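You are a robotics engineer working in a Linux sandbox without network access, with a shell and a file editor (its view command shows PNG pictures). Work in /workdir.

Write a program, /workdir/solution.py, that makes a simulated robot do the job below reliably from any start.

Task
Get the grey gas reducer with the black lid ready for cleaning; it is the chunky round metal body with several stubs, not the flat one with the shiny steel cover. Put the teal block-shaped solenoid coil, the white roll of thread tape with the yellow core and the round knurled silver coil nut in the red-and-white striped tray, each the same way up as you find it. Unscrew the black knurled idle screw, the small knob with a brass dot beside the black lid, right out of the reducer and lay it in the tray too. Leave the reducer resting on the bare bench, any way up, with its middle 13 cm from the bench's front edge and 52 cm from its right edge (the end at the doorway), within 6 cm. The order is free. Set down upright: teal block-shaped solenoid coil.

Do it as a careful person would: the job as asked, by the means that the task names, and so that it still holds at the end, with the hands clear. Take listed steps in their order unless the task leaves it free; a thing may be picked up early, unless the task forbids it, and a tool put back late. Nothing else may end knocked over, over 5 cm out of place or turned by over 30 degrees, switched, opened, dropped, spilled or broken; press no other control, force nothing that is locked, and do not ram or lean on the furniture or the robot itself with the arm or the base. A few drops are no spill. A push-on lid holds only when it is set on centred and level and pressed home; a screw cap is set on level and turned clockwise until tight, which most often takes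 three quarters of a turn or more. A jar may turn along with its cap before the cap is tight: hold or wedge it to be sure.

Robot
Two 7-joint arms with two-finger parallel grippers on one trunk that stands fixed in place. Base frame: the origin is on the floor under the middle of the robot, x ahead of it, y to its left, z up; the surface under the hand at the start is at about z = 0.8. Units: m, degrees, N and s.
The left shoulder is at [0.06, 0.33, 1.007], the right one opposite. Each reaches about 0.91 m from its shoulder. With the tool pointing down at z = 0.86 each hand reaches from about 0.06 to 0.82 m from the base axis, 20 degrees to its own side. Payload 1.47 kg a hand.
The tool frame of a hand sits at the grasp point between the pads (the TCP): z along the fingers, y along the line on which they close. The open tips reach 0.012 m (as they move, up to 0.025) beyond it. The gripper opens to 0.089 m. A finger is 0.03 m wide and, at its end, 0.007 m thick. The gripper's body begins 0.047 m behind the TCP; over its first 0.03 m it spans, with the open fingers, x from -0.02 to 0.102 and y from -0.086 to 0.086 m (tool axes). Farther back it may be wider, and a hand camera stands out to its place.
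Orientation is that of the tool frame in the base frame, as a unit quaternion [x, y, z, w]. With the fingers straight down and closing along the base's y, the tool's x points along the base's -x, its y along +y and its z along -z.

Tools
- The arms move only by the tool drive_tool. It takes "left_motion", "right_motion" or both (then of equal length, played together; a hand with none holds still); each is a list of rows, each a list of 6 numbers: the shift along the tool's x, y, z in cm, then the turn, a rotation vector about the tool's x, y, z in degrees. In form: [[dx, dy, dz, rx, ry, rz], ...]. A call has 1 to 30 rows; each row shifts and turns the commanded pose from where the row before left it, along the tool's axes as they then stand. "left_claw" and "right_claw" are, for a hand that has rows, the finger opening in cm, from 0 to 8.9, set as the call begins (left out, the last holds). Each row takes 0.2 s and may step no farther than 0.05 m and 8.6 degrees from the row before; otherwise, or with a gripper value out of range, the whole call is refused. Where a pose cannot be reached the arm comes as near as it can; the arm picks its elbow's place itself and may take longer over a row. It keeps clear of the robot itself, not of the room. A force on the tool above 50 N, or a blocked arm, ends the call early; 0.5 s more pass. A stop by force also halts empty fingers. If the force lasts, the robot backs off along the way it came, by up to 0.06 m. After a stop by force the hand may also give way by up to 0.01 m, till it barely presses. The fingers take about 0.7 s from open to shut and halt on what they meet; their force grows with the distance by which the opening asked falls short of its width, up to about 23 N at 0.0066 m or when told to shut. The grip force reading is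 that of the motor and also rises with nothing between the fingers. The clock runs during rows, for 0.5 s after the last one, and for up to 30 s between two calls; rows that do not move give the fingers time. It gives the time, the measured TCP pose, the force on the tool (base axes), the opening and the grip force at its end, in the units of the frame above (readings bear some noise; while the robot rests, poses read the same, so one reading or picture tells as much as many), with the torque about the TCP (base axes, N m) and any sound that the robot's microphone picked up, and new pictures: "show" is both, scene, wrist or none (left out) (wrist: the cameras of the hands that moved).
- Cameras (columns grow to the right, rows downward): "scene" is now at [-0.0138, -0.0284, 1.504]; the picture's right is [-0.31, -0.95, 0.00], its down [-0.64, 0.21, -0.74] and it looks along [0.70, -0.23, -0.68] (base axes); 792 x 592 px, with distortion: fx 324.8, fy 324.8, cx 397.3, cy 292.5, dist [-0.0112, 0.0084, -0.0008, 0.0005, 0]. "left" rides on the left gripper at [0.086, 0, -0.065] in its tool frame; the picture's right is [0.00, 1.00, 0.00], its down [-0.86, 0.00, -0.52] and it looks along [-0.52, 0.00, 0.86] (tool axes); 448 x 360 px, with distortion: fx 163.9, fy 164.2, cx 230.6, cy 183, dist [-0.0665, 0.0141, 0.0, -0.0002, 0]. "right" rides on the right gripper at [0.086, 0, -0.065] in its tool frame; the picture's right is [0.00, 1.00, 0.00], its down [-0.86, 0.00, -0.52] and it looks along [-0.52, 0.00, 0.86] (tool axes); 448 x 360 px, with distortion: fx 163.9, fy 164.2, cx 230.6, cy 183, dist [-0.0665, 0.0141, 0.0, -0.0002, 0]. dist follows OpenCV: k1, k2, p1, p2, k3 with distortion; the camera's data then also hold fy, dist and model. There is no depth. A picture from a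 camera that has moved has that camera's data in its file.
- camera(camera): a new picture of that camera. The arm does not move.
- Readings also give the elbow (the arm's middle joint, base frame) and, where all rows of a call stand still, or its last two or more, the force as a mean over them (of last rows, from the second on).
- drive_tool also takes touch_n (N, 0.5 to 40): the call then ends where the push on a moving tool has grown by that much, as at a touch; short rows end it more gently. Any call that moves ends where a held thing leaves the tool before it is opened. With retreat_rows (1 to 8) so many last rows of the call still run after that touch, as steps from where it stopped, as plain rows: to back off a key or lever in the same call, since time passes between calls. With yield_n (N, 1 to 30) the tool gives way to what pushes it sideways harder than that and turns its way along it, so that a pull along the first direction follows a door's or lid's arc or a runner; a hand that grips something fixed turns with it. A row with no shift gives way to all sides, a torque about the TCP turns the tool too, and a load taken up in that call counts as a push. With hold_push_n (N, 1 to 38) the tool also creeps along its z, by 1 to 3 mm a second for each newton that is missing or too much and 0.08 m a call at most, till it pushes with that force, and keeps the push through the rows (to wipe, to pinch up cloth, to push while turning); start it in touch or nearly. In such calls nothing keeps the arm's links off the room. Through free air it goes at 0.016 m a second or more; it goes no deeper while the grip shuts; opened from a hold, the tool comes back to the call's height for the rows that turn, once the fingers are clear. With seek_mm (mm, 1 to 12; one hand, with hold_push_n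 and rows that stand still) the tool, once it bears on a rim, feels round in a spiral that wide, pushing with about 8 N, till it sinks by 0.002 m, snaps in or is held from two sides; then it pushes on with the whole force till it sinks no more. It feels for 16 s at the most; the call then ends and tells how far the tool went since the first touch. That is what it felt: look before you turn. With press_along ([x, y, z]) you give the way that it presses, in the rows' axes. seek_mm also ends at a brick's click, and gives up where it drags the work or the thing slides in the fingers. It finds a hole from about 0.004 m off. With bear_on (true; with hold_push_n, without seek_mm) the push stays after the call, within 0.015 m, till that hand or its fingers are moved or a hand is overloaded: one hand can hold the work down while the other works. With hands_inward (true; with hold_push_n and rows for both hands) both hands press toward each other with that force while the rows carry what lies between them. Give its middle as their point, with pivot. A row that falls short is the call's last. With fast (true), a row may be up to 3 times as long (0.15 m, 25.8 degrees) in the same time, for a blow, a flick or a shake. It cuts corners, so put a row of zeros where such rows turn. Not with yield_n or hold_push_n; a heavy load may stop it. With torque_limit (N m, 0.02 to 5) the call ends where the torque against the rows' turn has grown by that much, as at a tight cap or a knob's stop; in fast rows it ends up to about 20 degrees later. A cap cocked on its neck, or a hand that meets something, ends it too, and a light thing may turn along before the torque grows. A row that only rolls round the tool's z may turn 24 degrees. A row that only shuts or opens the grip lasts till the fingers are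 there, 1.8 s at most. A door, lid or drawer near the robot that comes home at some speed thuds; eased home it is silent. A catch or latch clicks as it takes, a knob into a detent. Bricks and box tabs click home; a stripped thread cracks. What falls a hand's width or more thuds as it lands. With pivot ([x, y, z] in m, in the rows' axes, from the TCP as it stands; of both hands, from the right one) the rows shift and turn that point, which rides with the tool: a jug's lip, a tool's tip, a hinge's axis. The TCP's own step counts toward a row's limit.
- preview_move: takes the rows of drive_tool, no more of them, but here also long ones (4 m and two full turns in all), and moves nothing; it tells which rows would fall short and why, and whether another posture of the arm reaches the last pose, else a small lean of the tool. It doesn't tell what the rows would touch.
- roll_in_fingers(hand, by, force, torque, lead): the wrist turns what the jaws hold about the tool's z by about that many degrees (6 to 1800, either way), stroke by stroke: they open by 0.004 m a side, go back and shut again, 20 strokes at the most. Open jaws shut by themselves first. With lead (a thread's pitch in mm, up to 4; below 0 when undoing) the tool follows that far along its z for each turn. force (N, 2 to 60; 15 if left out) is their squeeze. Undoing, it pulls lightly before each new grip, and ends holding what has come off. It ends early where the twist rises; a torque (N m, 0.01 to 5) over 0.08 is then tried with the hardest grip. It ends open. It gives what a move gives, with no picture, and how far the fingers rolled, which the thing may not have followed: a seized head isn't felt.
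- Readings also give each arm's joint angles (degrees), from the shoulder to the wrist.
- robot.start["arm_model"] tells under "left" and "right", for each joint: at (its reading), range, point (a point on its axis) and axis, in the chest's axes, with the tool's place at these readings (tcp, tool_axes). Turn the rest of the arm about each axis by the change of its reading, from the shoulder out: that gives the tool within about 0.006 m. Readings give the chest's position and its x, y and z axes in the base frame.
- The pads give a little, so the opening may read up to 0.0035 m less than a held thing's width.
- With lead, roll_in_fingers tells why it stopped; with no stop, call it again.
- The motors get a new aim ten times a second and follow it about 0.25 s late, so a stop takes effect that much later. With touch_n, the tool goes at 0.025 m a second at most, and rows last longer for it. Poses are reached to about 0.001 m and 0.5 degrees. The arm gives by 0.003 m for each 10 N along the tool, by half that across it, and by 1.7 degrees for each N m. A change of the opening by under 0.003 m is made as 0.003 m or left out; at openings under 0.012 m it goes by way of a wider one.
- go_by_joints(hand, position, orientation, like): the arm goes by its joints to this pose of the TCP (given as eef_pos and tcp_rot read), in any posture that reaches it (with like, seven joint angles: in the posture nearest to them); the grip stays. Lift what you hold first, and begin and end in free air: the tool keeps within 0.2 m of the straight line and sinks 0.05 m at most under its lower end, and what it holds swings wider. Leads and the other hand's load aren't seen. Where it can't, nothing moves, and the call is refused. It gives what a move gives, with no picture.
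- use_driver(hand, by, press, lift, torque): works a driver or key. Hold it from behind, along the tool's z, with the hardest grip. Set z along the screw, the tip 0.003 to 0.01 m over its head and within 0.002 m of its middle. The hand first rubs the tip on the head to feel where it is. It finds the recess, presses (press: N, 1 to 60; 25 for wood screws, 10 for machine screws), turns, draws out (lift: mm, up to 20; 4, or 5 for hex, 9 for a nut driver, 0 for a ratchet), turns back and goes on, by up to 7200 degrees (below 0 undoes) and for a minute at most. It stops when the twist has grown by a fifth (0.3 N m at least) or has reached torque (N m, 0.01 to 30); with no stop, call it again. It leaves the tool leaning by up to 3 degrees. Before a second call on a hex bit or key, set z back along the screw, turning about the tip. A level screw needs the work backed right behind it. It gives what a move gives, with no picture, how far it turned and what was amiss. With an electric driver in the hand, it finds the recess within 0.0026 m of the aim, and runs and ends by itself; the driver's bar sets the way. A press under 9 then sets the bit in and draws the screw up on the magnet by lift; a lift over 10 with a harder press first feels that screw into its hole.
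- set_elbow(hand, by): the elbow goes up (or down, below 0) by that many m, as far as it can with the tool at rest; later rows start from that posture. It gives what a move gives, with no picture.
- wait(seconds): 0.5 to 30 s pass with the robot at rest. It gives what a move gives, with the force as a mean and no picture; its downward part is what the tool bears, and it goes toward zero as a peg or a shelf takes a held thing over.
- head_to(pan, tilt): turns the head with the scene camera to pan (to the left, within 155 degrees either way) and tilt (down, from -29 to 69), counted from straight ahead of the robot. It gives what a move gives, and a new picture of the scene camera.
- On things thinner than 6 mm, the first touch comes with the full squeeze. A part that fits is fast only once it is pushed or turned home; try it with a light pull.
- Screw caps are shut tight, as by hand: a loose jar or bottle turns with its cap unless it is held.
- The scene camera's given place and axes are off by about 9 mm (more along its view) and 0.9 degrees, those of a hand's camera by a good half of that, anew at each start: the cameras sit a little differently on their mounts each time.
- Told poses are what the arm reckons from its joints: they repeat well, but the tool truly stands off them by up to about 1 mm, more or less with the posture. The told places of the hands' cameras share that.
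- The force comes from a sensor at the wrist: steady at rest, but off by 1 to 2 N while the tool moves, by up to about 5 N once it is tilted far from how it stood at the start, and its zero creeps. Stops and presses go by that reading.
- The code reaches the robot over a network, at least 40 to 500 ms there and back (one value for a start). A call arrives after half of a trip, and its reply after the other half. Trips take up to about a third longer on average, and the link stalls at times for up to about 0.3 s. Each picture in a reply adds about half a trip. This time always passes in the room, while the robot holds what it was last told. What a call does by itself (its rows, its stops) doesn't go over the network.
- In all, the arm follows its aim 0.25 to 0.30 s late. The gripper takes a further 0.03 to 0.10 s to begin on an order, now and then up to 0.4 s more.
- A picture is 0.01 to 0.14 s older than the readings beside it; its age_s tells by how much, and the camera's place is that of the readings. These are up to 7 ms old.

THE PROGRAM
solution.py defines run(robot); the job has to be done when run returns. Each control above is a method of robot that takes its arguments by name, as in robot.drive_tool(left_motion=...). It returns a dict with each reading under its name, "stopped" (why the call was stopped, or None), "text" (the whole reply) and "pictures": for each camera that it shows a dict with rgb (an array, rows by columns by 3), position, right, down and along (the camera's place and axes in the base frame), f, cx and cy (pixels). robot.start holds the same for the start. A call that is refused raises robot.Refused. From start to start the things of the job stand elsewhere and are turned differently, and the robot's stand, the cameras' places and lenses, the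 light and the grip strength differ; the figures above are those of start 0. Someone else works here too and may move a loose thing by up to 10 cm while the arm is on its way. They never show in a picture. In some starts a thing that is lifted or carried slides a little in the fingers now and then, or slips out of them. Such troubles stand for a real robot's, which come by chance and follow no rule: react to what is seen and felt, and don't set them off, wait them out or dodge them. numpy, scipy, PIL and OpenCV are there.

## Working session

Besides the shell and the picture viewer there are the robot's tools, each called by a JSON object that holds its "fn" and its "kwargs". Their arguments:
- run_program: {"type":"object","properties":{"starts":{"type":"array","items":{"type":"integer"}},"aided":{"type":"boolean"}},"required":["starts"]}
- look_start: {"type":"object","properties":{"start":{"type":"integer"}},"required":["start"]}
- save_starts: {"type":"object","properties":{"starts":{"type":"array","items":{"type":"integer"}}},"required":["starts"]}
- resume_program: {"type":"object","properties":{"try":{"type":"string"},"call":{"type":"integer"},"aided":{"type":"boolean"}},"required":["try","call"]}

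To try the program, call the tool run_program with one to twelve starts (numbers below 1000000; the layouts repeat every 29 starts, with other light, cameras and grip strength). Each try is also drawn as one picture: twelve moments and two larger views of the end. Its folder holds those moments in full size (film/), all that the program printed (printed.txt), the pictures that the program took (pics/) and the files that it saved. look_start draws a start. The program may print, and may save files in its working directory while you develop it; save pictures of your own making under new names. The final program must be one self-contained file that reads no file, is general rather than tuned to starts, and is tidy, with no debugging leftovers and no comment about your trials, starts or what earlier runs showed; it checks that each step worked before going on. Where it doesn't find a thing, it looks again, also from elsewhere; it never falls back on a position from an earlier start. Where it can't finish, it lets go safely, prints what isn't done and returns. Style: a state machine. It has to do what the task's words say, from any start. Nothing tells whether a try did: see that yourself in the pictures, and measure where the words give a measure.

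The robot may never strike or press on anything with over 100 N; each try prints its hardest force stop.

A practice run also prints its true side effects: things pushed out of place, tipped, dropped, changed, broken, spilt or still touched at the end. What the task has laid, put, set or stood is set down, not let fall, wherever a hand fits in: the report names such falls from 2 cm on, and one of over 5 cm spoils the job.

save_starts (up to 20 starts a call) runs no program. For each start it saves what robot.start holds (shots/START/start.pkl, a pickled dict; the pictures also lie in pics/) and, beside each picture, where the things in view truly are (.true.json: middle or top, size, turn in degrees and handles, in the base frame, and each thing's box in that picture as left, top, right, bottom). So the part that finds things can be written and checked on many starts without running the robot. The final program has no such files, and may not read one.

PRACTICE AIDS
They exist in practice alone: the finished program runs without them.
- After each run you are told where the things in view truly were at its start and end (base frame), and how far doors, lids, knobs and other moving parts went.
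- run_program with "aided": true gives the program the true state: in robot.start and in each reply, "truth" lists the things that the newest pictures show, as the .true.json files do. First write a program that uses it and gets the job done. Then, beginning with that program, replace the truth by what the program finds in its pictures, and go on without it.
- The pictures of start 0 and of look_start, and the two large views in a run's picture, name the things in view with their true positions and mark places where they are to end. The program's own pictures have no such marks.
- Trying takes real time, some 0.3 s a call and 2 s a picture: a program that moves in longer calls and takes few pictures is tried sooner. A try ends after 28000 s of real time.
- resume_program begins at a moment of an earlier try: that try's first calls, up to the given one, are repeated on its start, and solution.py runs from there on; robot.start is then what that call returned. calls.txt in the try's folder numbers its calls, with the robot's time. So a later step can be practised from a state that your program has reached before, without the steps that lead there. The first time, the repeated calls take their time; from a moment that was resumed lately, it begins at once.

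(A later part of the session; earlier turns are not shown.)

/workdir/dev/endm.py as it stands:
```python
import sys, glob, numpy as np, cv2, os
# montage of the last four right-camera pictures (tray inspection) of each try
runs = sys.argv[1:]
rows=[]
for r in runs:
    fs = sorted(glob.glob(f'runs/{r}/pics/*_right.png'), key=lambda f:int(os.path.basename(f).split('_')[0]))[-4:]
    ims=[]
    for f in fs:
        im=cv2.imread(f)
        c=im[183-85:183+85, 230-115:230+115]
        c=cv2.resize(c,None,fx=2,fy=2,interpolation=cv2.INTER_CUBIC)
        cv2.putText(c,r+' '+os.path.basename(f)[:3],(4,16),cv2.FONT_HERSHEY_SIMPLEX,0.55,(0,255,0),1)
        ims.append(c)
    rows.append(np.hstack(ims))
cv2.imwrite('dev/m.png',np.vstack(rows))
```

View /workdir/dev/m1.png

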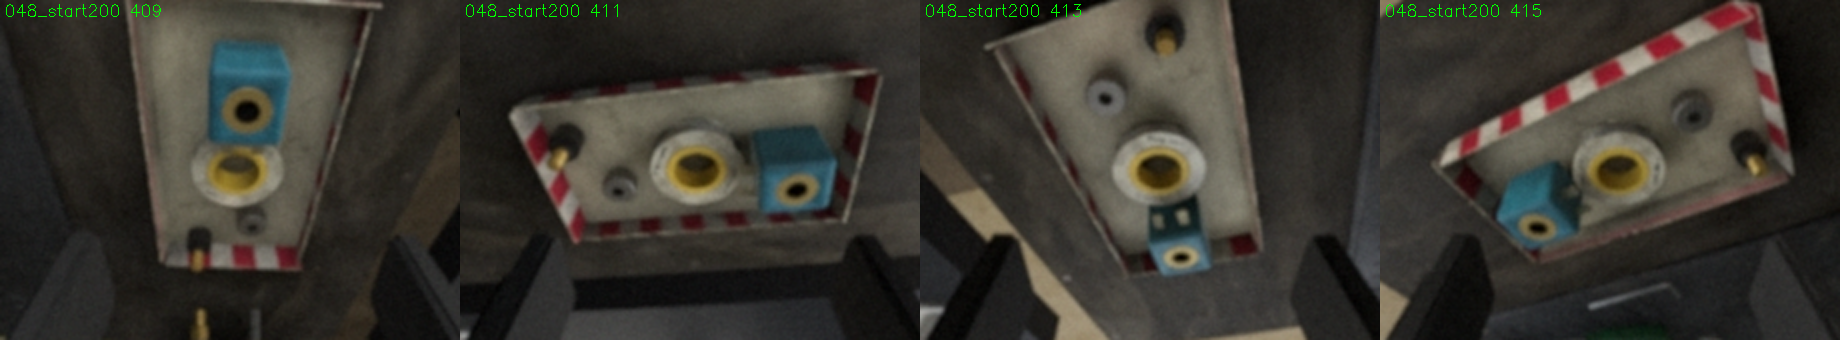

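View /workdir/dev/m.png

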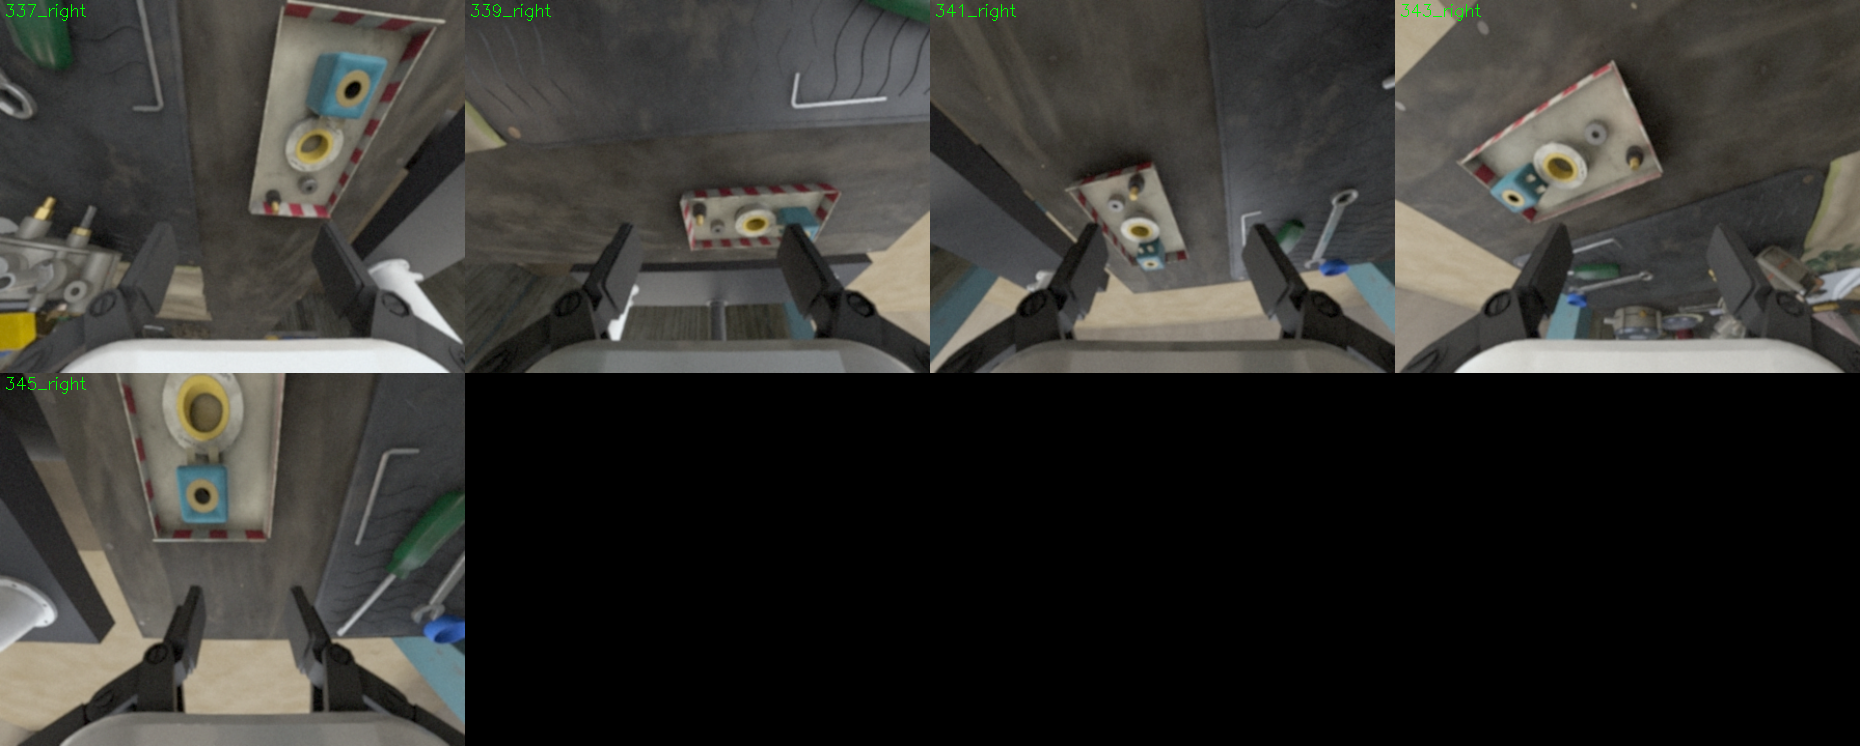

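```bash
cd /workdir; cat src/10_arm.py src/30_match.py; cat dev/tr.py
```

```text
# ---------------------------------------------------------------- the arms

CAMERA_PLACE = np.array([0.086, 0.0, -0.065])
CAMERA_AXIS = unit([-0.518, 0.0, 0.855])
PAST_THE_LOAD = unit([-0.27, 0.0, 0.96])  # a line of sight that a held part does not block
WIDE_OPEN = 0.089


def fingertip(opening):
    """How far the tips reach beyond the TCP: the fingers swing forward as they shut."""
    return np.sqrt(0.055 ** 2 - (opening / 2 - 0.009) ** 2) - 0.030


def hand_shape(opening):
    """Fingers, knuckles, body, camera and wrist as spheres (x, y, z, radius) in the tool frame."""
    half, tip = min(opening, WIDE_OPEN) / 2, fingertip(min(opening, WIDE_OPEN))
    spheres = [(x, side * (half + r), z, r) for x in (-0.011, 0.0, 0.011) for side in (-1, 1)
               for z, r in ((tip - 0.004, 0.004), (tip - 0.014, 0.005), (tip - 0.026, 0.007), (tip - 0.040, 0.009))]
    spheres += [(0.0, y, -0.067, 0.020) for y in np.linspace(-1, 1, 7) * (half + 0.026)]
    spheres += [(x, y, -0.062, 0.015) for x in (0.035, 0.06, 0.087) for y in (-0.012, 0.012)]
    spheres += [(x, y, -0.087, 0.012) for x in (-0.032, 0.032) for y in np.linspace(-0.05, 0.05, 6)]
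    spheres += [(0.0, y, -0.125, 0.045) for y in (-0.025, 0.025)]
    spheres += [(0.0, 0.0, z, 0.048) for z in (-0.17, -0.21, -0.25)]
    return np.array(spheres)


def looking_at(target, eye, heading, sight=CAMERA_AXIS):
    """The tool pose whose camera is at eye and has the target on this line of sight."""
    R = frame(np.asarray(target) - eye, level(heading)) @ frame(sight, level(0)).T
    return Pose(np.asarray(eye) - R @ CAMERA_PLACE, R)


class Link:
    """The robot together with its newest readings."""

    def __init__(self, robot):
        self.robot = robot
        self.reading = robot.start

    def call(self, control, **arguments):
        try:
            self.reading = getattr(self.robot, control)(**arguments)
        except self.robot.Refused as refusal:
            raise Setback(f"{control} was refused: {refusal}") from refusal
        dev_reply(self.reading)  #DEV
        return self.reading

    @property
    def has_dropped(self):
        return "left the tool" in (self.reading.get("stopped") or "")


class Arm:
    """One arm: its kinematics, its moves and its camera."""

    def __init__(self, link, name):
        self.link, self.name = link, name
        self.side = 1 if name == "left" else -1
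        start = link.robot.start
        model = start["arm_model"][name]
        axes, chest = np.array(start["chest axes"]).T, np.array(start["chest position"])
        self.zero = np.array(model["at"], float)
        self.limits = np.array(model["range"], float)
        self.points = np.array(model["point"]) @ axes.T + chest
        self.axes = unit(np.array(model["axis"]) @ axes.T)
        self.tool = Pose(axes @ model["tcp"] + chest, axes @ np.array(model["tool_axes"]).T)
        self.shoulder = self.points[0]
        self.ready = Pose(self.shoulder + 0.45 * level(-25 * self.side) + 0.06 * Z, downward(-25 * self.side))
        self.rest = Pose(self.shoulder + 0.45 * level(35 * self.side) + 0.09 * Z, downward(35 * self.side))
        self.camera_error = None

    # readings

    def read(self, key):
        return np.array(self.link.reading[f"{self.name}_{key}"], float)

    @property
    def pose(self):
        return Pose(self.read("eef_pos"), Rotation.from_quat(self.read("tcp_rot")).as_matrix())

    @property
    def joints(self):
        return self.read("joint angles")

    @property
    def opening(self):
        return float(self.read("opening"))

    @property
    def force(self):
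        return self.read("mean force" if f"{self.name}_mean force" in self.link.reading else "force")

    def look(self, load=None):
        """A new picture of the hand's camera; load is the surface of a held thing, in the tool frame."""
        picture = self.link.robot.camera(camera=self.name)["pictures"][self.name]
        pieces = hand_outline(self.opening) + ([] if load is None else [load])
        return View(picture, [placed(piece, self.pose) for piece in pieces], self.camera_error)

    # kinematics

    def forward(self, joints):
        R, shift, points, axes = np.eye(3), np.zeros(3), [], []
        for axis, point, angle in zip(self.axes, self.points, joints - self.zero):
            points.append(R @ point + shift)
            axes.append(R @ axis)
            turn = turn_about(axis, angle)
            shift = shift + R @ (point - turn @ point)
            R = R @ turn
        return Pose(R @ self.tool.p + shift, R @ self.tool.R), np.array(points), np.array(axes)

    def inverse(self, pose, joints, rounds=30):
        """Joint angles near the given ones that reach the pose clear of all limits, or None."""
        low, high = self.limits[:, 0] + 5, self.limits[:, 1] - 5
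        low[3], high[3] = 33, 168  # the elbow neither stretched nor folded shut
        for _ in range(rounds):
            now, points, axes = self.forward(joints)
            error = np.concatenate([pose.p - now.p, 0.25 * np.radians(rotation_vector(pose.R @ now.R.T))])
            if np.linalg.norm(error) < 5e-4:
                return joints
            jacobian = np.vstack([np.cross(axes, now.p - points).T, 0.25 * axes.T])
            for _ in range(3):
                step = np.degrees(jacobian.T @ np.linalg.solve(jacobian @ jacobian.T + 2e-4 * np.eye(6), error))
                blocked = ((joints <= low) & (step < 0)) | ((joints >= high) & (step > 0))
                if not blocked.any():
                    break
                jacobian[:, blocked] = 0
            joints = np.clip(joints + step * min(1, 20 / max(abs(step).max(), 1e-9)), low, high)
        return None

    def bearing(self, pose):
        """The azimuth of the wrist as seen from the shoulder."""
        return azimuth_of(backed(pose, 0.25).p - self.shoulder)

    def posture(self, pose, needed=False):
        """An elbow-up posture for the pose, or None. The wrist bends upward only for a pose that is needed."""
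        bearing = self.bearing(pose)
        roll = np.clip(wrap(8 + self.side * (heading_of(pose.R) - bearing)), -160, 160)
        joints = self.inverse(pose, np.array([-self.side * bearing, 20, 0, 105, 0, 60, roll]))
        return None if joints is None or joints[5] < (-70 if needed else -20) or abs(joints[2]) > 100 else joints

    def winding(self, pose, joints):
        """The heading of the pose, counted on through full turns as the last joint is."""
        expected = self.bearing(pose) + self.side * (joints[6] - 8)
        return expected + wrap(heading_of(pose.R) - expected)

    def follows(self, poses, joints):
        """The posture after following these poses from the given one, or None if one is out of reach."""
        for pose in poses:
            if joints is not None:
                joints = self.inverse(pose, joints, rounds=15)
        return joints

    # moves

    def rows(self, rows, opening=None, **options):
        """Plays rows; returns why they were stopped, or None."""
        options[f"{self.name}_motion"] = rows
        if opening is not None:
            options[f"{self.name}_claw"] = round(100 * min(opening, WIDE_OPEN), 2)
        return self.link.call("drive_tool", **options)["stopped"]

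    def play(self, poses, opening=None, **options):
        """Goes through the poses, one a row; returns why it was stopped, or None."""
        (p, R), rows = self.pose, []
        for pose in poses:
            shift = np.round(100 * R.T @ (pose.p - p), 2)
            turn = np.round(rotation_vector(R.T @ pose.R), 2)
            rows.append([*shift.tolist(), *turn.tolist()])
            p, R = p + R @ shift / 100, R @ Rotation.from_rotvec(turn, degrees=True).as_matrix()
        for first in range(0, len(rows), 30):
            stopped = self.rows(rows[first:first + 30], opening, **options)
            if stopped:
                return stopped
        return None

    def go(self, goal, step=0.04, turn=7.0, yaw=None, opening=None):
        """A straight move through free air."""
        self.arrive(between(self.pose, goal, step, turn, yaw), opening)

    def arrive(self, poses, opening=None):
        stopped = self.play(poses, opening)
        distance, angle = gap(self.pose, poses[-1])
        log('   go', self.name, poses[-1].p.round(3), 'err %.1f mm %.1f deg' % (distance * 1000, angle), self.joints.round().astype(int), stopped or (self.link.reading['text'][:300] if distance > 0.006 else '')) if stopped or distance > 0.002 or angle > 1 else None  #DEV
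        if stopped or distance > 0.008 or angle > 4:
            raise Setback(stopped or f"the {self.name} hand fell short of its aim")

    def feel(self, goal, force=2.5):
        """Creeps toward the goal; returns whether something was touched on the way."""
        return bool(self.play(between(self.pose, goal, 0.003, 2.0), touch_n=force))

    def grip(self, opening):
        self.rows([STILL] * 5, opening)
        return self.opening

    def within_reach(self, pose):
        """The pose, drawn in toward the shoulder as far as it takes to reach it."""
        inward = -level(azimuth_of(pose.p - self.shoulder))
        drawn = (shifted(pose, distance * inward) for distance in np.arange(0.0, 0.3, 0.04))
        return next((near for near in drawn if self.posture(near) is not None), pose)

    def route(self, goal, obstacles, shape):
        """The lowest way to the goal that the arm can follow with room to spare round the hand."""
        here, joints = self.pose, self.posture(goal, needed=True)
        if joints is None:
            raise NoWay(f"the {self.name} hand cannot reach its aim")
        yaw = self.winding(goal, joints) - self.winding(here, self.joints)
        wanted = min(0.035, obstacles.clearance(shape, [here, goal]) - 0.002)
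        ways = []
        for rise in (None, 0.0, 0.04, 0.08, 0.13, 0.19):
            if rise is None:
                way = between(here, goal, 0.035, 7.0, yaw)
            else:
                height = max(here.p[2], goal.p[2]) + rise
                leave, reach = (self.within_reach(at_height(pose, height)) for pose in (here, goal))
                way = (between(here, leave, 0.03, 7.0) + [leave] + between(leave, reach, 0.035, 7.0, yaw)
                       + [reach] + between(reach, goal, 0.03, 7.0))
            ways.append((obstacles.clearance(shape, way), way))
            if ways[-1][0] >= wanted and self.follows(way[1::2], self.joints) is not None:
                return way
        for room, way in sorted(ways, key=lambda option: -option[0]):
            if room > 0.004 and self.follows(way[1::2], self.joints) is not None:
                return way
        raise NoWay(f"the {self.name} hand has no free way to its aim")

    def travel(self, goal, obstacles, opening=None, load=None):
        """Goes to a pose in free air, round the things that are known; load is the surface of a held thing."""
        shape = hand_shape(max(self.opening, opening or 0.0))
        if load is not None:
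            return self.arrive(self.route(goal, obstacles, np.vstack([shape, as_spheres(load)])))
        if self.is_wound():
            self.unwind(obstacles)
        try:
            way = self.route(goal, obstacles, shape)
        except NoWay:
            if self.posture(goal, needed=True) is None:
                raise
            self.unwind(obstacles)
            way = self.route(goal, obstacles, shape)
        return self.arrive(way, opening)

    def jump(self, goal):
        """Goes by the joints from one pose high above the bench to another, ending with the elbow up."""
        joints = self.posture(goal)
        if joints is None:
            raise NoWay(f"the {self.name} hand cannot reach its aim")
        stopped = self.link.call("go_by_joints", hand=self.name, position=goal.p.tolist(), like=joints.tolist(),
                                 orientation=Rotation.from_matrix(goal.R).as_quat().tolist())["stopped"]
        log('   jump', self.joints.round(), joints.round(), gap(self.pose, goal)) if abs(self.joints - joints).max() > 25 or gap(self.pose, goal)[0] > 0.003 else None  #DEV
        if stopped:
            raise Setback(stopped)

    def is_wound(self):
        """Whether the shoulder has wound itself toward its limits, or the wrist has flipped over."""
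        joints = self.joints
        return abs(joints[[0, 2, 4]]).max() > 100 or joints[5] < -10

    def unwind(self, obstacles):
        """Takes the empty hand up and back, and from there to the ready posture."""
        log('   unwind', self.joints.round())  #DEV
        try:
            way = self.route(self.ready, obstacles, hand_shape(self.opening))
        except NoWay:
            log('   unwind by rising')  #DEV
            way = between(self.pose, self.within_reach(at_height(self.pose, self.ready.p[2])), 0.03, 7.0)
        self.play(way)
        if self.pose.p[2] < self.ready.p[2] - 0.06:
            raise Setback(f"the {self.name} hand did not get clear of the bench")
        self.jump(self.ready)

    def park(self, obstacles):
        if gap(self.pose, self.rest)[0] > 0.02:
            self.travel(self.rest, obstacles)

# ---------------------------------------------------------------- matching edges

# A thing is known by its edges. Each sample of an edge has a point, the direction out of its face, the face's normal,
# the change of tones to expect (as weights), and whether it only shows where the face is on the thing's outline.
Edges = namedtuple("Edges", "points outward facing contrast outline")
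LIGHT, YELLOW, RED = np.eye(3)


def edge_samples(points, outward, facing, contrast, outline):
    count = len(points)
    vectors = (np.broadcast_to(vector, (count, 3)) for vector in (outward, facing, contrast))
    return Edges(np.asarray(points) / 1000, *vectors, np.full(count, outline))


def circle(centre, facing, radius, contrast, count=20, outline=False):
    """The edge of a round face; sizes in mm."""
    axes, angles = frame(facing, Y if abs(facing[0]) > 0.9 else X), np.arange(count) * 2 * np.pi / count
    outward = np.outer(np.cos(angles), axes[:, 0]) + np.outer(np.sin(angles), axes[:, 1])
    return edge_samples(np.array(centre) + radius * outward, outward, facing, contrast, outline)


def line(start, end, outward, facing, contrast, count, outline=False):
    return edge_samples(np.linspace(start, end, count), outward, facing, contrast, outline)


def rectangle(centre, u, v, contrast, count, outline=False):
    """The edge of the face that spans centre ± u ± v; sizes in mm."""
    centre, facing = np.array(centre, float), unit(np.cross(u, v))
    return joined(*(line(centre + out - 0.8 * along, centre + out + 0.8 * along, unit(out), facing, contrast, count,
                         outline) for out, along in ((u, v), (-u, v), (v, u), (-v, u))))


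def joined(*edges):
    return Edges(*(np.concatenate(column) for column in zip(*edges)))


def silhouette(top, foot):
    """The outline of an upright thing, from the edges of its top and of its underside."""
    return joined(top, foot._replace(outward=foot.facing, facing=foot.outward))


def evidence(edges, poses, views, spread=0.0):
    """For each pose, how many samples of the edges show in the views, and how many are in sight."""
    turns = np.array([pose.R.T for pose in poses])
    points = edges.points @ turns + np.array([pose.p for pose in poses])[:, None]
    outward, facing = edges.outward @ turns, edges.facing @ turns
    shown = in_sight = 0.0
    for view in views:
        distance = np.linalg.norm(view.p - points, axis=-1, keepdims=True)
        toward = (view.p - points) / distance
        frontal, sideways = (facing * toward).sum(-1, keepdims=True), (outward * toward).sum(-1, keepdims=True)
        across = (frontal * outward - sideways * facing) / np.hypot(frontal, sideways)
        reach = across * np.maximum(spread, 1.2 * distance / view.K[0, 0])
        (inside, free_inside), (outside, free_outside) = view.sample(points - reach), view.sample(points + reach)
        weight = np.where(edges.outline[:, None], np.clip(0.5 - 8 * sideways, 0, 1) * np.clip(0.5 + 8 * frontal, 0, 1),
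                          np.clip(3 * frontal - 0.3, 0, 1))[..., 0] * free_inside * free_outside
        shown = shown + (weight * np.tanh(((inside - outside) * edges.contrast).sum(-1))).sum(1)
        in_sight = in_sight + weight.sum(1)
    return shown, in_sight


def agreement(edges, poses, views, spread=0.0, doubt=0.1):
    """For each pose, how well the edges show in the views: 1 for all of them clearly, 0 for chance. Doubt marks down
    the poses of which little is in sight."""
    shown, in_sight = evidence(edges, poses, views, spread)
    return shown / (in_sight + doubt * len(edges.points))


def refine(edges, pose, views, freedom, spread=0.0):
    """Climbs to the best agreement nearby. freedom names what may change: x, y, z, and a, b, c for turns about them."""
    size = np.sqrt(((edges.points - edges.points.mean(0)) ** 2).sum(1).mean())
    pivot = edges.points.mean(0)
    axes = np.eye(6)[["xyzabc".index(letter) for letter in freedom]]
    pairs = [a + sign * b for a, b in itertools.combinations(axes, 2) for sign in (-1, 1)]
    moves = np.vstack([axes, *pairs])
    moves = np.vstack([np.zeros(6), moves, -moves])
    step = max(spread, 0.001)
    for _ in range(60):
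        turned = Rotation.from_rotvec(moves[:, 3:] * step / size).as_matrix() @ pose.R
        poses = [Pose(pose.p + step * move[:3] + (pose.R - R) @ pivot, R) for move, R in zip(moves, turned)]
        scores = agreement(edges, poses, views, spread)
        best = int(np.argmax(scores))
        pose = poses[best]
        if best == 0:
            step /= 2
            if step < max(spread / 3, 0.00012):
                break
    return pose, float(scores[best])


def scan(edges, views, low, high, height, spread, count=10):
    """The best few places between the corners low and high for edges that lie flat at this height."""
    cell = 0.7 * spread
    margin = int(abs(edges.points[:, :2]).max() / cell) + 3
    xs, ys = (np.arange(a - margin * cell, b + margin * cell, cell) for a, b in zip(low, high))
    grid = np.stack([*np.meshgrid(xs, ys, indexing="ij"), np.full((len(xs), len(ys)), height)], -1)
    samples = [view.sample(grid) for view in views]
    seen = sum(free for _, free in samples)
    tones = sum(tones * free[..., None] for tones, free in samples) / np.maximum(seen, 1e-3)[..., None]
    tones[seen < 0.9] = np.nan

    def window(offset):
        i, j = margin + np.round(offset[:2] / cell).astype(int)
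        return tones[i:i + len(xs) - 2 * margin, j:j + len(ys) - 2 * margin]

    score = sum(np.nan_to_num(np.tanh((window(point - spread * out) - window(point + spread * out)) @ contrast))
                for point, out, contrast in zip(edges.points, edges.outward, np.float32(edges.contrast)))
    peaks = np.argwhere((score == ndimage.maximum_filter(score, 7)) & (score > 0.15 * len(edges.points)))
    peaks = peaks[np.argsort(-score[tuple(peaks.T)])[:count]] + margin
    return [np.array([xs[i], ys[j], height]) for i, j in peaks]

import sys; sys.path.insert(0,'/workdir/dev')
from data import *; import lib; from lib import *
import time
def err(a,b):
    return np.concatenate([(a.p-b.p)*1000,rotation_vector(a.R@b.R.T)])
def draw(v,edges,pose,col=(0,255,0),half=None,size=300):
    c=pose.p+pose.R@edges.points.mean(0); half=half or 1.4*np.linalg.norm(edges.points-edges.points.mean(0),axis=1).max()
    u=v.project(c); s=max(8,int(2*half/np.linalg.norm(v.p-c)*164))
    im=cv2.resize(cv2.getRectSubPix(v.rgb,(s,s),tuple(u)),(size,size),interpolation=cv2.INTER_CUBIC); im=np.uint8(255*(im/255)**0.7)
    e=moved(edges,pose); tw=unit(v.p-e.points); fr=(e.facing*tw).sum(-1); w=np.where(e.outline,np.clip(0.5-8*(e.outward*tw).sum(-1),0,1)*np.clip(0.5+8*fr,0,1),np.clip(3*fr-0.3,0,1))
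    for q in (v.project(e.points[w>0.3])-u)*size/s+size/2-0.5: cv2.circle(im,(int(round(q[0])),int(round(q[1]))),1,col,-1)
    return im
def moved(edges, pose):
    return edges._replace(points=placed(edges.points, pose), outward=edges.outward @ pose.R.T,
                          facing=edges.facing @ pose.R.T)
```

```bash
cd /workdir; for s in 201 202 203 204 205 206 207 208 209 210 211; do echo "== $s"; grep -E "SETBACK|POSTPONE|BAD|missed|early" runs/048_start$s/log.txt | cut -c1-170; grep -E " carry " runs/048_start$s/log.txt | cut -c1-120; done
```

```text
== 201
  65.6    carry  foot 0.835 heading 30 slot [ 2.  0. 10.]
  93.5    carry  foot 0.839 heading -90 slot [-54.   0.  21.]
 120.8    carry  foot 0.832 heading -90 slot [58. 14.  8.]
 551.6    carry  foot 0.838 heading -90 slot [ 54. -20.  11.]
 609.7    carry bench foot 0.820 heading -177 slot [241.   4.  52.]
== 202
  66.2    carry  foot 0.835 heading 150 slot [ 2.  0. 10.]
  95.9    carry  foot 0.839 heading -90 slot [-50.   0.  21.]
 120.3    carry  foot 0.832 heading -90 slot [58. 14.  8.]
 514.6    carry  foot 0.838 heading 180 slot [ 54. -24.  11.]
 547.2    carry bench foot 0.820 heading -177 slot [242.   1.  52.]
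== 203
  88.9    missed coil 1 views rival 0.02/2 at [ 0.602 -0.014  0.825] truth [0.638, 0.025, 0.825]
 593.0 SETBACK the reducer has slipped out
  66.4    carry  foot 0.835 heading 165 slot [ 2. -0. 10.]
 125.9    carry  foot 0.839 heading 90 slot [-50.  -4.  21.]
 158.0    carry  foot 0.832 heading -90 slot [58. 14.  8.]
 542.7    carry  foot 0.838 heading -180 slot [ 54. -24.  11.]
 574.8    carry bench foot 0.820 heading -177 slot [241.  -1.  52.]
== 204
 601.9 SETBACK the right hand fell short of its aim
 653.6 SETBACK the right hand fell short of its aim
 703.7 SETBACK the right hand fell short of its aim
 758.3 SETBACK the right hand fell short of its aim
  64.7    carry  foot 0.835 heading 165 slot [ 2.  0. 10.]
 102.1    carry  foot 0.839 heading -90 slot [-54.   0.  21.]
 129.2    carry  foot 0.832 heading -90 slot [58. 14.  8.]
 559.4    carry  foot 0.838 heading 180 slot [ 50. -24.  11.]
 596.9    carry bench foot 0.820 heading -177 slot [241.   1.  52.]
 648.7    carry bench foot 0.820 heading -177 slot [241.   1.  52.]
 698.9    carry bench foot 0.820 heading -177 slot [241.   1.  52.]
 753.5    carry bench foot 0.820 heading -177 slot [241.   1.  52.]
 805.4    carry bench foot 0.820 heading -177 slot [241.   1.  52.]
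== 205
  67.9    carry  foot 0.835 heading 165 slot [ 2. -0. 10.]
  98.1    carry  foot 0.839 heading -90 slot [-50.  -0.  21.]
 123.5    carry  foot 0.832 heading -90 slot [58. 14.  8.]
 524.3    carry  foot 0.838 heading -180 slot [ 50. -24.  11.]
 557.9    carry bench foot 0.820 heading -177 slot [242.  -0.  52.]
== 206
  86.3    missed coil 1 views rival 0.02/2 at [ 0.641 -0.057  0.823] truth [0.646, 0.013, 0.825]
 150.5    early 0.1 [-0.6 -0.1  0.4]
 589.1 SETBACK the right hand fell short of its aim
 619.5    saw reducer 1 views 0.54/36 BAD err [ 4.4  0.1 -2.9] yaw -2.3 tilt 60/61 
 633.1 SETBACK the right hand fell short of its aim
 663.5    saw reducer 1 views 0.51/35 BAD err [ 5.   1.5 -2.8] yaw -1.7 tilt 60/61 
  63.1    carry  foot 0.835 heading 165 slot [ 2.  0. 10.]
 126.8    carry  foot 0.839 heading -91 slot [-50.   0.  21.]
 153.3    carry  foot 0.832 heading -90 slot [58. 14.  8.]
 551.2    carry  foot 0.838 heading 180 slot [ 54. -24.  11.]
 584.2    carry bench foot 0.820 heading -177 slot [242.   2.  52.]
 628.3    carry bench foot 0.820 heading -177 slot [242.   2.  52.]
 672.5    carry bench foot 0.820 heading -177 slot [242.   2.  52.]
== 207
 550.8 SETBACK the right hand fell short of its aim
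 595.0 SETBACK the right hand fell short of its aim
  66.7    carry  foot 0.835 heading 150 slot [ 2.  0. 10.]
  96.4    carry  foot 0.839 heading -90 slot [-54.   0.  21.]
 121.1    carry  foot 0.832 heading -90 slot [58. 14.  8.]
 513.1    carry  foot 0.838 heading 180 slot [ 54. -24.  11.]
 545.8    carry bench foot 0.820 heading -177 slot [242.   2.  52.]
 590.0    carry bench foot 0.820 heading -177 slot [242.   2.  52.]
 637.2    carry bench foot 0.820 heading -177 slot [242.   2.  52.]
== 208
  63.6    carry  foot 0.835 heading 150 slot [ 2.  0. 10.]
  92.1    carry  foot 0.839 heading -90 slot [-54.   0.  21.]
 116.0    carry  foot 0.832 heading -90 slot [58. 14.  8.]
 493.5    carry  foot 0.838 heading 180 slot [ 54. -24.  11.]
 525.0    carry bench foot 0.820 heading -177 slot [242.   3.  52.]
== 209
  60.4    carry  foot 0.835 heading 30 slot [ 2.  0. 10.]
  84.8    carry  foot 0.839 heading -90 slot [-54.   0.  21.]
 108.2    carry  foot 0.832 heading -90 slot [58. 14.  8.]
 484.5    carry  foot 0.838 heading 180 slot [ 50. -24.  11.]
 516.0    carry bench foot 0.820 heading -177 slot [242.   4.  51.]
== 210
 571.9    saw reducer 1 views 0.57/38 BAD err [4.3 1.4 0.3] yaw -1.9 tilt 61/61 
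  61.3    carry  foot 0.835 heading 30 slot [ 2.  0. 10.]
  87.1    carry  foot 0.839 heading -90 slot [-54.   0.  21.]
 112.3    carry  foot 0.832 heading -90 slot [58. 14.  8.]
 509.8    carry  foot 0.838 heading 180 slot [ 50. -24.  11.]
 543.1    carry bench foot 0.820 heading -177 slot [241.   2.  52.]
== 211
  64.7    carry  foot 0.835 heading 165 slot [ 2.  0. 10.]
  93.8    carry  foot 0.839 heading -90 slot [-50.   0.  21.]
 117.8    carry  foot 0.832 heading -90 slot [58. 14.  8.]
 502.6    carry  foot 0.838 heading 180 slot [ 50. -24.  11.]
 535.4    carry bench foot 0.820 heading -177 slot [241.   0.  52.]
```

```bash
cd /workdir; grep -hE "go right.* err" runs/048_start2*/log.txt | grep -E "time_s" | cut -c1-100; python3 dev/endm.py 048_start205 048_start210 048_start211 048_start203; for s in 205 210 211; do grep -E "~ tape|~ coil|down " runs/048_start$s/log.txt | cut -c1-120; echo; done
```

```text
 596.6    go right [0.774 0.076 0.903] err 9.1 mm 1.2 deg [  -3   76   58   52    1   38 -164] time_
 641.9    go right [0.771 0.073 0.904] err 6.4 mm 1.0 deg [  -4   76   58   53    2   38 -166] time_
 643.9    go right [0.76  0.076 0.907] err 6.3 mm 0.5 deg [  -7   74   60   59    3   36 -166] time_
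 614.9    go right [0.725 0.022 0.905] err 6.7 mm 1.2 deg [ -24   74   69   80  -11   30 -160] time_
 552.2    go right [0.725 0.022 0.903] err 6.7 mm 1.0 deg [ -24   77   72   80  -19   30 -154] time_
 579.9    go right [0.724 0.075 0.905] err 7.6 mm 0.9 deg [ -16   77   70   75  -19   27 -152] time_
 582.0    go right [0.713 0.078 0.909] err 6.5 mm 0.8 deg [ -19   76   72   79  -19   26 -152] time_
 583.2    go right [0.679 0.087 0.908] err 6.7 mm 0.6 deg [ -21   73   72   87  -20   22 -151] time_
 601.9    go right [0.777 0.072 0.906] err 10.1 mm 0.8 deg [  -5   82   70   50  -18   39 -157] time
 653.6    go right [0.777 0.074 0.906] err 9.8 mm 1.0 deg [  -4   81   67   49  -12   40 -161] time_
 703.7    go right [0.78  0.074 0.906] err 11.0 mm 0.5 deg [  -3   79   62   50   -5   38 -163] time
 758.3    go right [0.784 0.073 0.906] err 10.5 mm 0.7 deg [  -1   78   58   48    0   39 -165] time
 810.2    go right [0.783 0.076 0.904] err 7.1 mm 0.8 deg [   0   78   58   46    2   40 -165] time_
 812.8    go right [0.771 0.079 0.908] err 7.0 mm 0.6 deg [  -4   75   59   52    3   38 -166] time_
 563.4    go right [0.724 0.024 0.904] err 6.9 mm 1.2 deg [ -25   76   72   81  -20   29 -154] time_
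 565.8    go right [0.713 0.027 0.908] err 6.6 mm 0.6 deg [ -27   75   74   85  -20   27 -153] time_
 589.1    go right [0.773 0.024 0.904] err 9.4 mm 1.2 deg [ -15   81   72   60  -18   39 -158] time_
 633.1    go right [0.775 0.023 0.905] err 10.1 mm 1.2 deg [ -15   78   68   61  -14   37 -160] time
 677.3    go right [0.775 0.022 0.905] err 7.4 mm 0.8 deg [ -13   76   65   60   -7   38 -163] time_
 679.4    go right [0.764 0.025 0.909] err 6.3 mm 0.4 deg [ -16   74   66   65   -7   36 -162] time_
 550.8    go right [0.725 0.024 0.904] err 8.2 mm 0.9 deg [ -25   76   72   81  -20   28 -154] time_
 595.0    go right [0.73  0.02  0.905] err 11.0 mm 0.8 deg [ -24   74   69   82  -12   26 -158] time
 642.2    go right [0.729 0.02  0.905] err 6.7 mm 0.9 deg [ -24   72   68   82  -12   26 -158] time_
 532.1    go right [ 0.713 -0.023  0.907] err 6.5 mm 0.8 deg [ -35   79   78   88  -26   31 -153] ti
 520.8    go right [ 0.674 -0.026  0.903] err 7.3 mm 1.1 deg [ -40   77   76   98  -27   27 -151] ti
 523.1    go right [ 0.663 -0.022  0.907] err 6.5 mm 0.6 deg [ -42   76   78  101  -26   25 -150] ti
 548.1    go right [0.725 0.023 0.903] err 7.3 mm 1.2 deg [ -24   77   73   79  -20   31 -155] time_
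 550.3    go right [0.714 0.026 0.907] err 6.2 mm 0.5 deg [ -26   76   74   83  -20   29 -154] time_
 540.0    go right [0.726 0.024 0.904] err 7.9 mm 1.1 deg [ -24   78   73   78  -19   33 -157] time_
 542.2    go right [0.714 0.027 0.908] err 6.6 mm 0.7 deg [ -26   76   74   82  -19   31 -156] time_
  72.6    ~ tape [0.572, 0.027, 0.813] 76.0 0 -> [0.411, -0.12, 0.843] 91.0 0
  76.1    ~ tape [0.411, -0.12, 0.843] 91.0 0 -> [0.412, -0.119, 0.812] 91.0 0
  76.1    down True [0.8 0.1 0.9] [-0.1 -0.3  0.7] 0.0537
 104.5    ~ coil [0.595, -0.053, 0.825] -125.0 0 -> [0.413, -0.166, 0.859] -180.0 0
 108.2    ~ coil [0.413, -0.166, 0.859] -180.0 0 -> [0.412, -0.165, 0.824] 180.0 0
 108.2    down True [-0.3 -0.   1.4] [-0.6 -0.5  0.2] 0.036
 132.1    down True [ 0.2  0.6 -1.4] [-0.5 -0.5 -0.3] 0.0213
 533.6    down True [-0.1  0.6 -0.2] [-0.8 -1.   0.1] 0.0189
 535.5    ~ tape [0.412, -0.119, 0.812] 92.0 0 -> [0.411, -0.123, 0.812] 90.0 0
 582.8    down True [-0.8  0.6 -0. ] [-2.  -1.2 -9.5] 0.0753

  66.8    ~ tape [0.571, 0.121, 0.814] -63.0 1 -> [0.411, -0.119, 0.841] -63.0 1
  70.1    ~ tape [0.411, -0.119, 0.841] -63.0 1 -> [0.412, -0.119, 0.813] -62.0 1
  70.1    down True [-0.4  0.3  3.5] [0.4 0.  0.8] 0.0559
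  93.7    ~ coil [0.595, -0.053, 0.825] -125.0 0 -> [0.412, -0.17, 0.857] -180.0 0
  97.3    ~ coil [0.411, -0.17, 0.856] -180.0 0 -> [0.412, -0.17, 0.824] -179.0 1
  97.3    down True [-0.4 -0.3  3.2] [1.8 0.6 2.1] 0.0359
 121.0    down True [0.3 0.7 0.9] [0.4 0.7 0.7] 0.0211
 518.9    down True [-0.6 -0.2  0.1] [0.  1.4 2.8] 0.0181
 520.8    ~ tape [0.412, -0.119, 0.812] -62.0 0 -> [0.409, -0.126, 0.812] -64.0 0
 566.6    down True [-0.2  0.1  0.9] [ -1.1   1.9 -10.6] 0.0751

  69.5    ~ tape [0.57, 0.055, 0.814] -14.0 1 -> [0.411, -0.118, 0.842] -16.0 1
  72.8    ~ tape [0.411, -0.118, 0.843] -16.0 1 -> [0.413, -0.119, 0.813] -16.0 1
  72.8    down True [ 1.3 -0.1  2.5] [-0.5 -0.5  0.7] 0.0536
 100.2    ~ coil [0.595, -0.053, 0.825] -125.0 0 -> [0.413, -0.166, 0.859] -179.0 1
 103.8    ~ coil [0.413, -0.166, 0.859] -179.0 1 -> [0.413, -0.165, 0.824] -179.0 0
 103.8    down True [0.  0.3 2.7] [-0.2 -0.8  0.7] 0.0359
 126.0    down True [-0.1 -0.1  2.4] [0.2 0.  0.1] 0.0211
 511.6    down True [ 0.2 -0.2 -0.3] [ 0.1 -1.2  4.8] 0.0181
 513.9    ~ tape [0.413, -0.118, 0.812] -16.0 0 -> [0.412, -0.123, 0.812] -17.0 0
 557.7    down True [-0.1 -0.6  0.1] [ 1.8 -1.3 -9.2] 0.0747
```

View /workdir/dev/m.png

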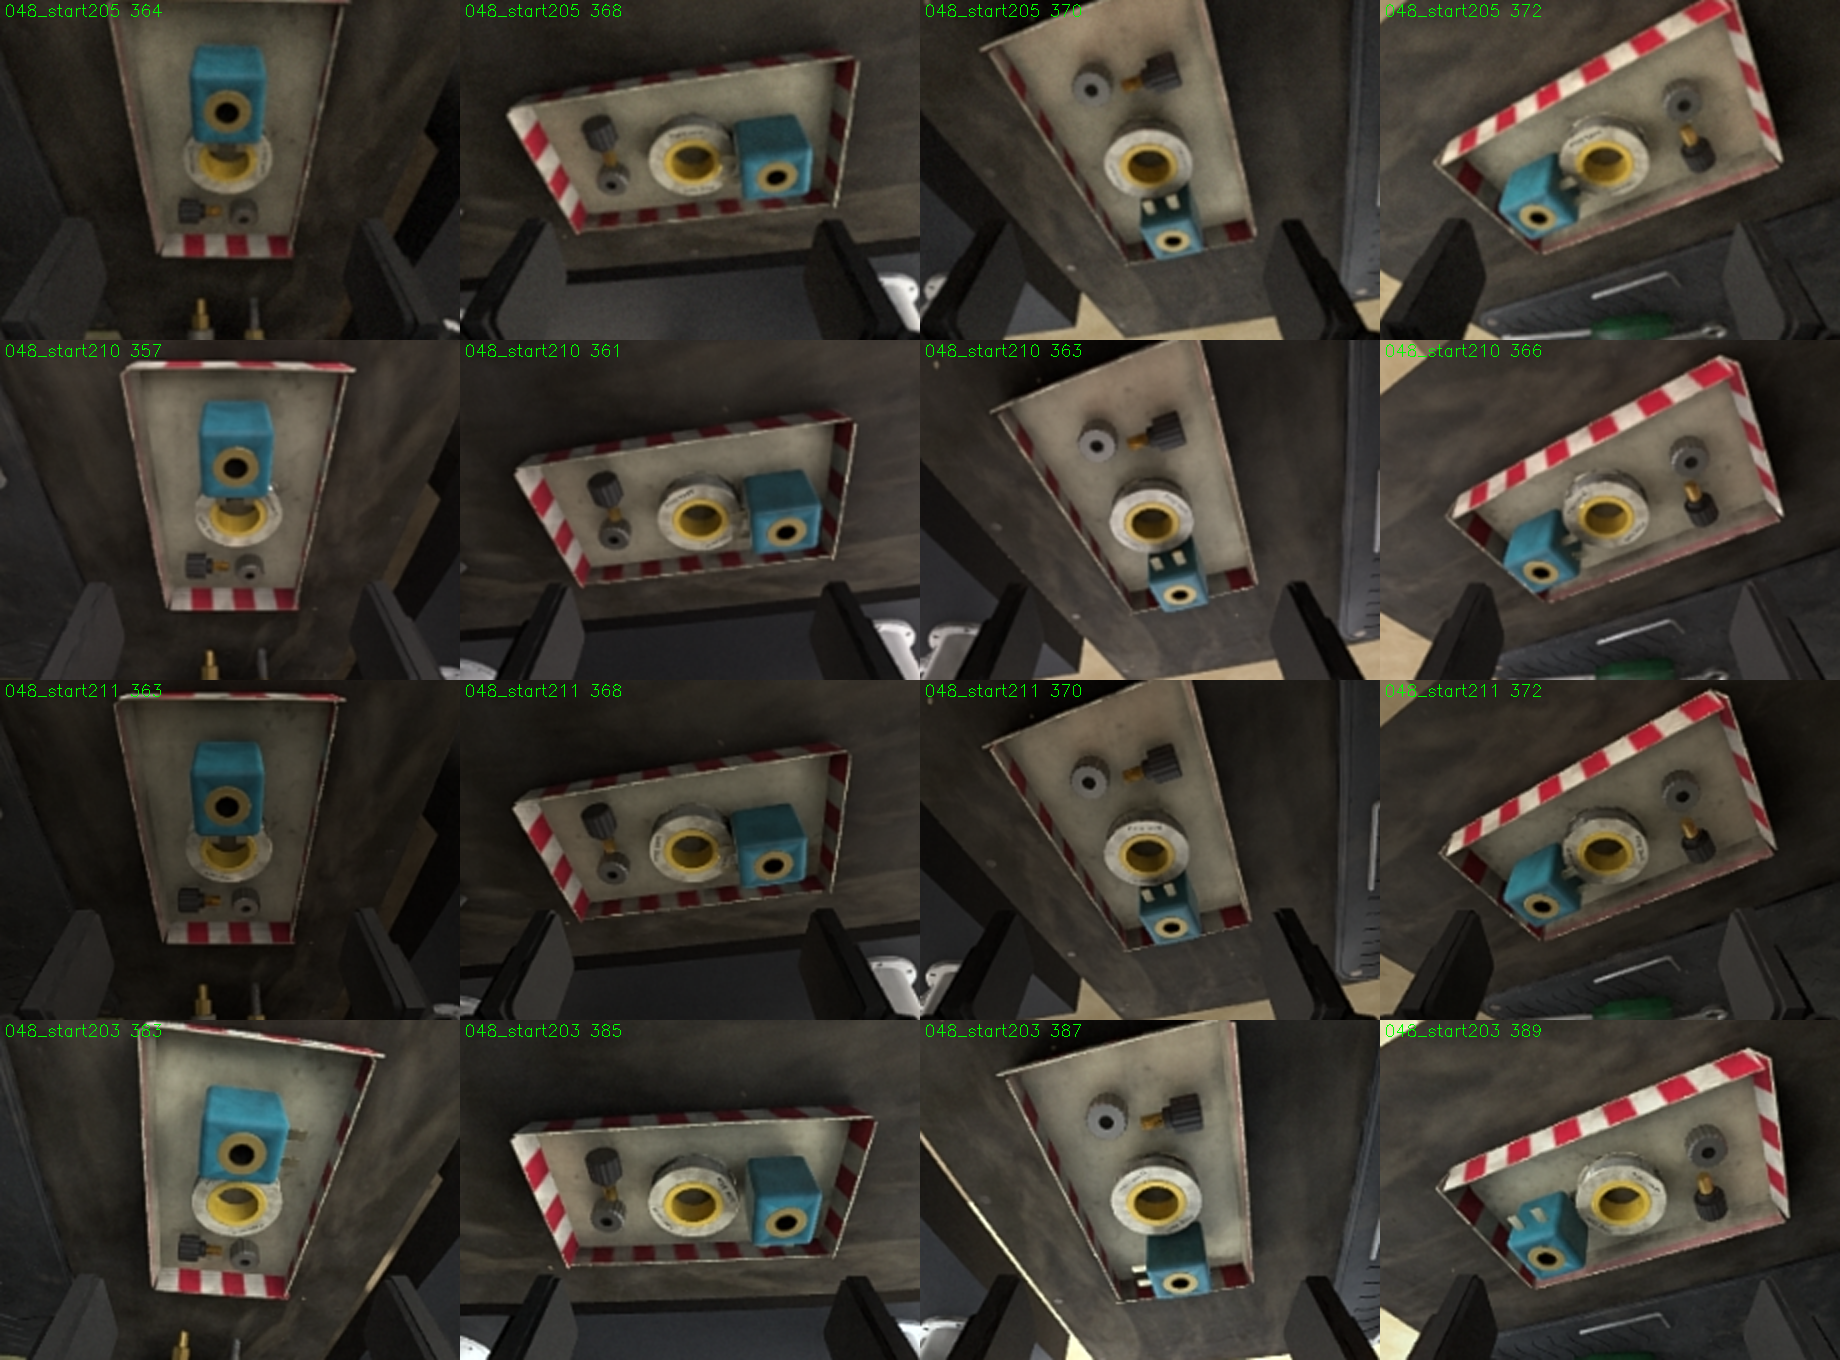

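```bash
cd /workdir; cat dev/e24.py dev/e29.py dev/e27.py; cat dev/build.py; ls dev; cat dev/data.py | head -60
```

```text
_init = Job.__init__
def _i(self, robot):
    _init(self, robot)
    self.screw_is_out = True
Job.__init__ = _i
_init = Job.__init__
def _i(self, robot):
    _init(self, robot)
    self.screw_is_out = True
    self.postponed['tape'] = 1
Job.__init__ = _i
# tape last; the first set-down of every part counts as blocked
_init = Job.__init__
def _i(self, robot):
    _init(self, robot)
    self.postponed['tape'] = 1
Job.__init__ = _i
_sd = Job.set_down
def _set_down(self):
    name = self.hold.name
    if name == 'tape' and not self.counts['forced']:
        self.counts['forced'] += 1
        log('   FORCED LOOK')
        self.doubtful |= {"tray"} | {part for part in PARTS if self.is_done(part)}
        return State.CHOOSE
    return _sd(self)
Job.set_down = _set_down
import sys,glob,re
final='final' in sys.argv
extra=[a for a in sys.argv[1:] if a.endswith('.py')]
parts=sorted(glob.glob('/workdir/src/*.py'))
txt=''
for i,f in enumerate(parts):
    txt+=open(f).read()
    if i==0 and not final: txt+=open('/workdir/dev/devhead.py').read()
for f in extra: txt+='\n\n'+open(f).read()
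if final:
    txt='\n'.join(l for l in txt.split('\n') if not l.rstrip().endswith('#DEV'))
    txt=re.sub(r'\n+(# -{20})',r'\n\n\n\1',txt)
    txt=txt.rstrip()+'\n'
out='/workdir/dev/lib.py' if 'lib' in sys.argv else '/workdir/solution.py'
open(out,'w').write(txt); compile(txt,out,'exec'); print(out,txt.count('\n'),'lines')
aid.py
allm.py
base.py
build.py
c9.pkl
cam.py
data.py
devhead.py
e1.py
e2.py
e20.py
e21.py
e22.py
e23.py
e24.py
e25.py
e26.py
e27.py
e28.py
e29.py
e3.py
e30.py
e4.py
e5.py
e6.py
e7.py
e8.py
endm.py
f.sh
kin.py
lib.py
lib_old.py
logs.py
looks0.py
m.png
m1.png
m2.png
m3.png
model.py
mont.py
sub.py
t1.py
t10.py
t11.py
t12.py
t13.py
t14.out
t14.py
t15.py
t16.out
t16.py
t17.py
t18.out
t18.py
t19.py
t2.py
t20.py
t21.py
t22.py
t23.py
t24.py
t25.py
t26.py
t27.py
t28.py
t29.py
t3.py
t30.py
t31.py
t32.py
t33.py
t34.py
t35.py
t36.py
t37.py
t38.out
t38.py
t39.py
t4.py
t40.py
t41.out
t41.py
t42.py
t5.py
t6.py
t7.py
t8.py
t9.py
tab.py
tab2.py
tr.py
unused.py
z.png
import pickle,cv2,numpy as np,glob,re
def load(run):
    out=[]
    with open(f'/workdir/runs/{run}/views.pkl','rb') as h:
        while True:
            try: r=pickle.load(h)
            except EOFError: break
            r['pic']['rgb']=cv2.imdecode(np.frombuffer(r['png'],np.uint8),1); r['run']=run; r['i']=len(out); out.append(r)
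    return out
def runs(pat=''):
    return sorted(f.split('/')[-2] for f in glob.glob(f'/workdir/runs/{pat}*/views.pkl'))
def sheet(ims,cols=4,out='/workdir/dev/m.png',labels=None,sc=1):
    ims=[cv2.resize(np.ascontiguousarray(i[...,::-1]) if i.ndim==3 else cv2.cvtColor(i,cv2.COLOR_GRAY2BGR),None,fx=sc,fy=sc,interpolation=cv2.INTER_CUBIC) for i in ims]
    h=max(i.shape[0] for i in ims); w=max(i.shape[1] for i in ims)
    ims=[cv2.copyMakeBorder(i,0,h-i.shape[0],0,w-i.shape[1],0) for i in ims]
    if labels:
        for i,l in zip(ims,labels): cv2.putText(i,l,(3,12),0,0.42,(0,255,0),1)
    while len(ims)%cols: ims.append(np.zeros_like(ims[0]))
    cv2.imwrite(out,np.vstack([np.hstack(ims[i:i+cols]) for i in range(0,len(ims),cols)]))
def show(recs,cols=4,sc=1):
    sheet([r['pic']['rgb'] for r in recs],cols,labels=[f"{r['run']} {r['i']} {r['chain'][-1]} {r['task']}" for r in recs],sc=sc)
import os
def views(run,recalib=False):
    import lib
    recs=load(run); f=f'/workdir/runs/{run}/calib.pkl'
    for r in recs:
        h=r['cam']; rd=r['reading']
        r['pose']=lib.Pose(np.array(rd[h+'_eef_pos']),lib.Rotation.from_quat(rd[h+'_tcp_rot']).as_matrix())
        r['v']=lib.View(r['pic'],[lib.placed(p,r['pose']) for p in lib.hand_outline(rd[h+'_opening'])])
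    if os.path.exists(f) and not recalib: err=pickle.load(open(f,'rb'))
    else:
        err={}
        for h in ('right','left'):
            vs=[r['v'] for r in recs if r['cam']==h][:8]
            if len(vs)>=6: err[h]=lib.mounting_error(vs)
        pickle.dump(err,open(f,'wb'))
    for r in recs: r['v'].correct(err.get(r['cam'],np.zeros(6)))
    return recs
```

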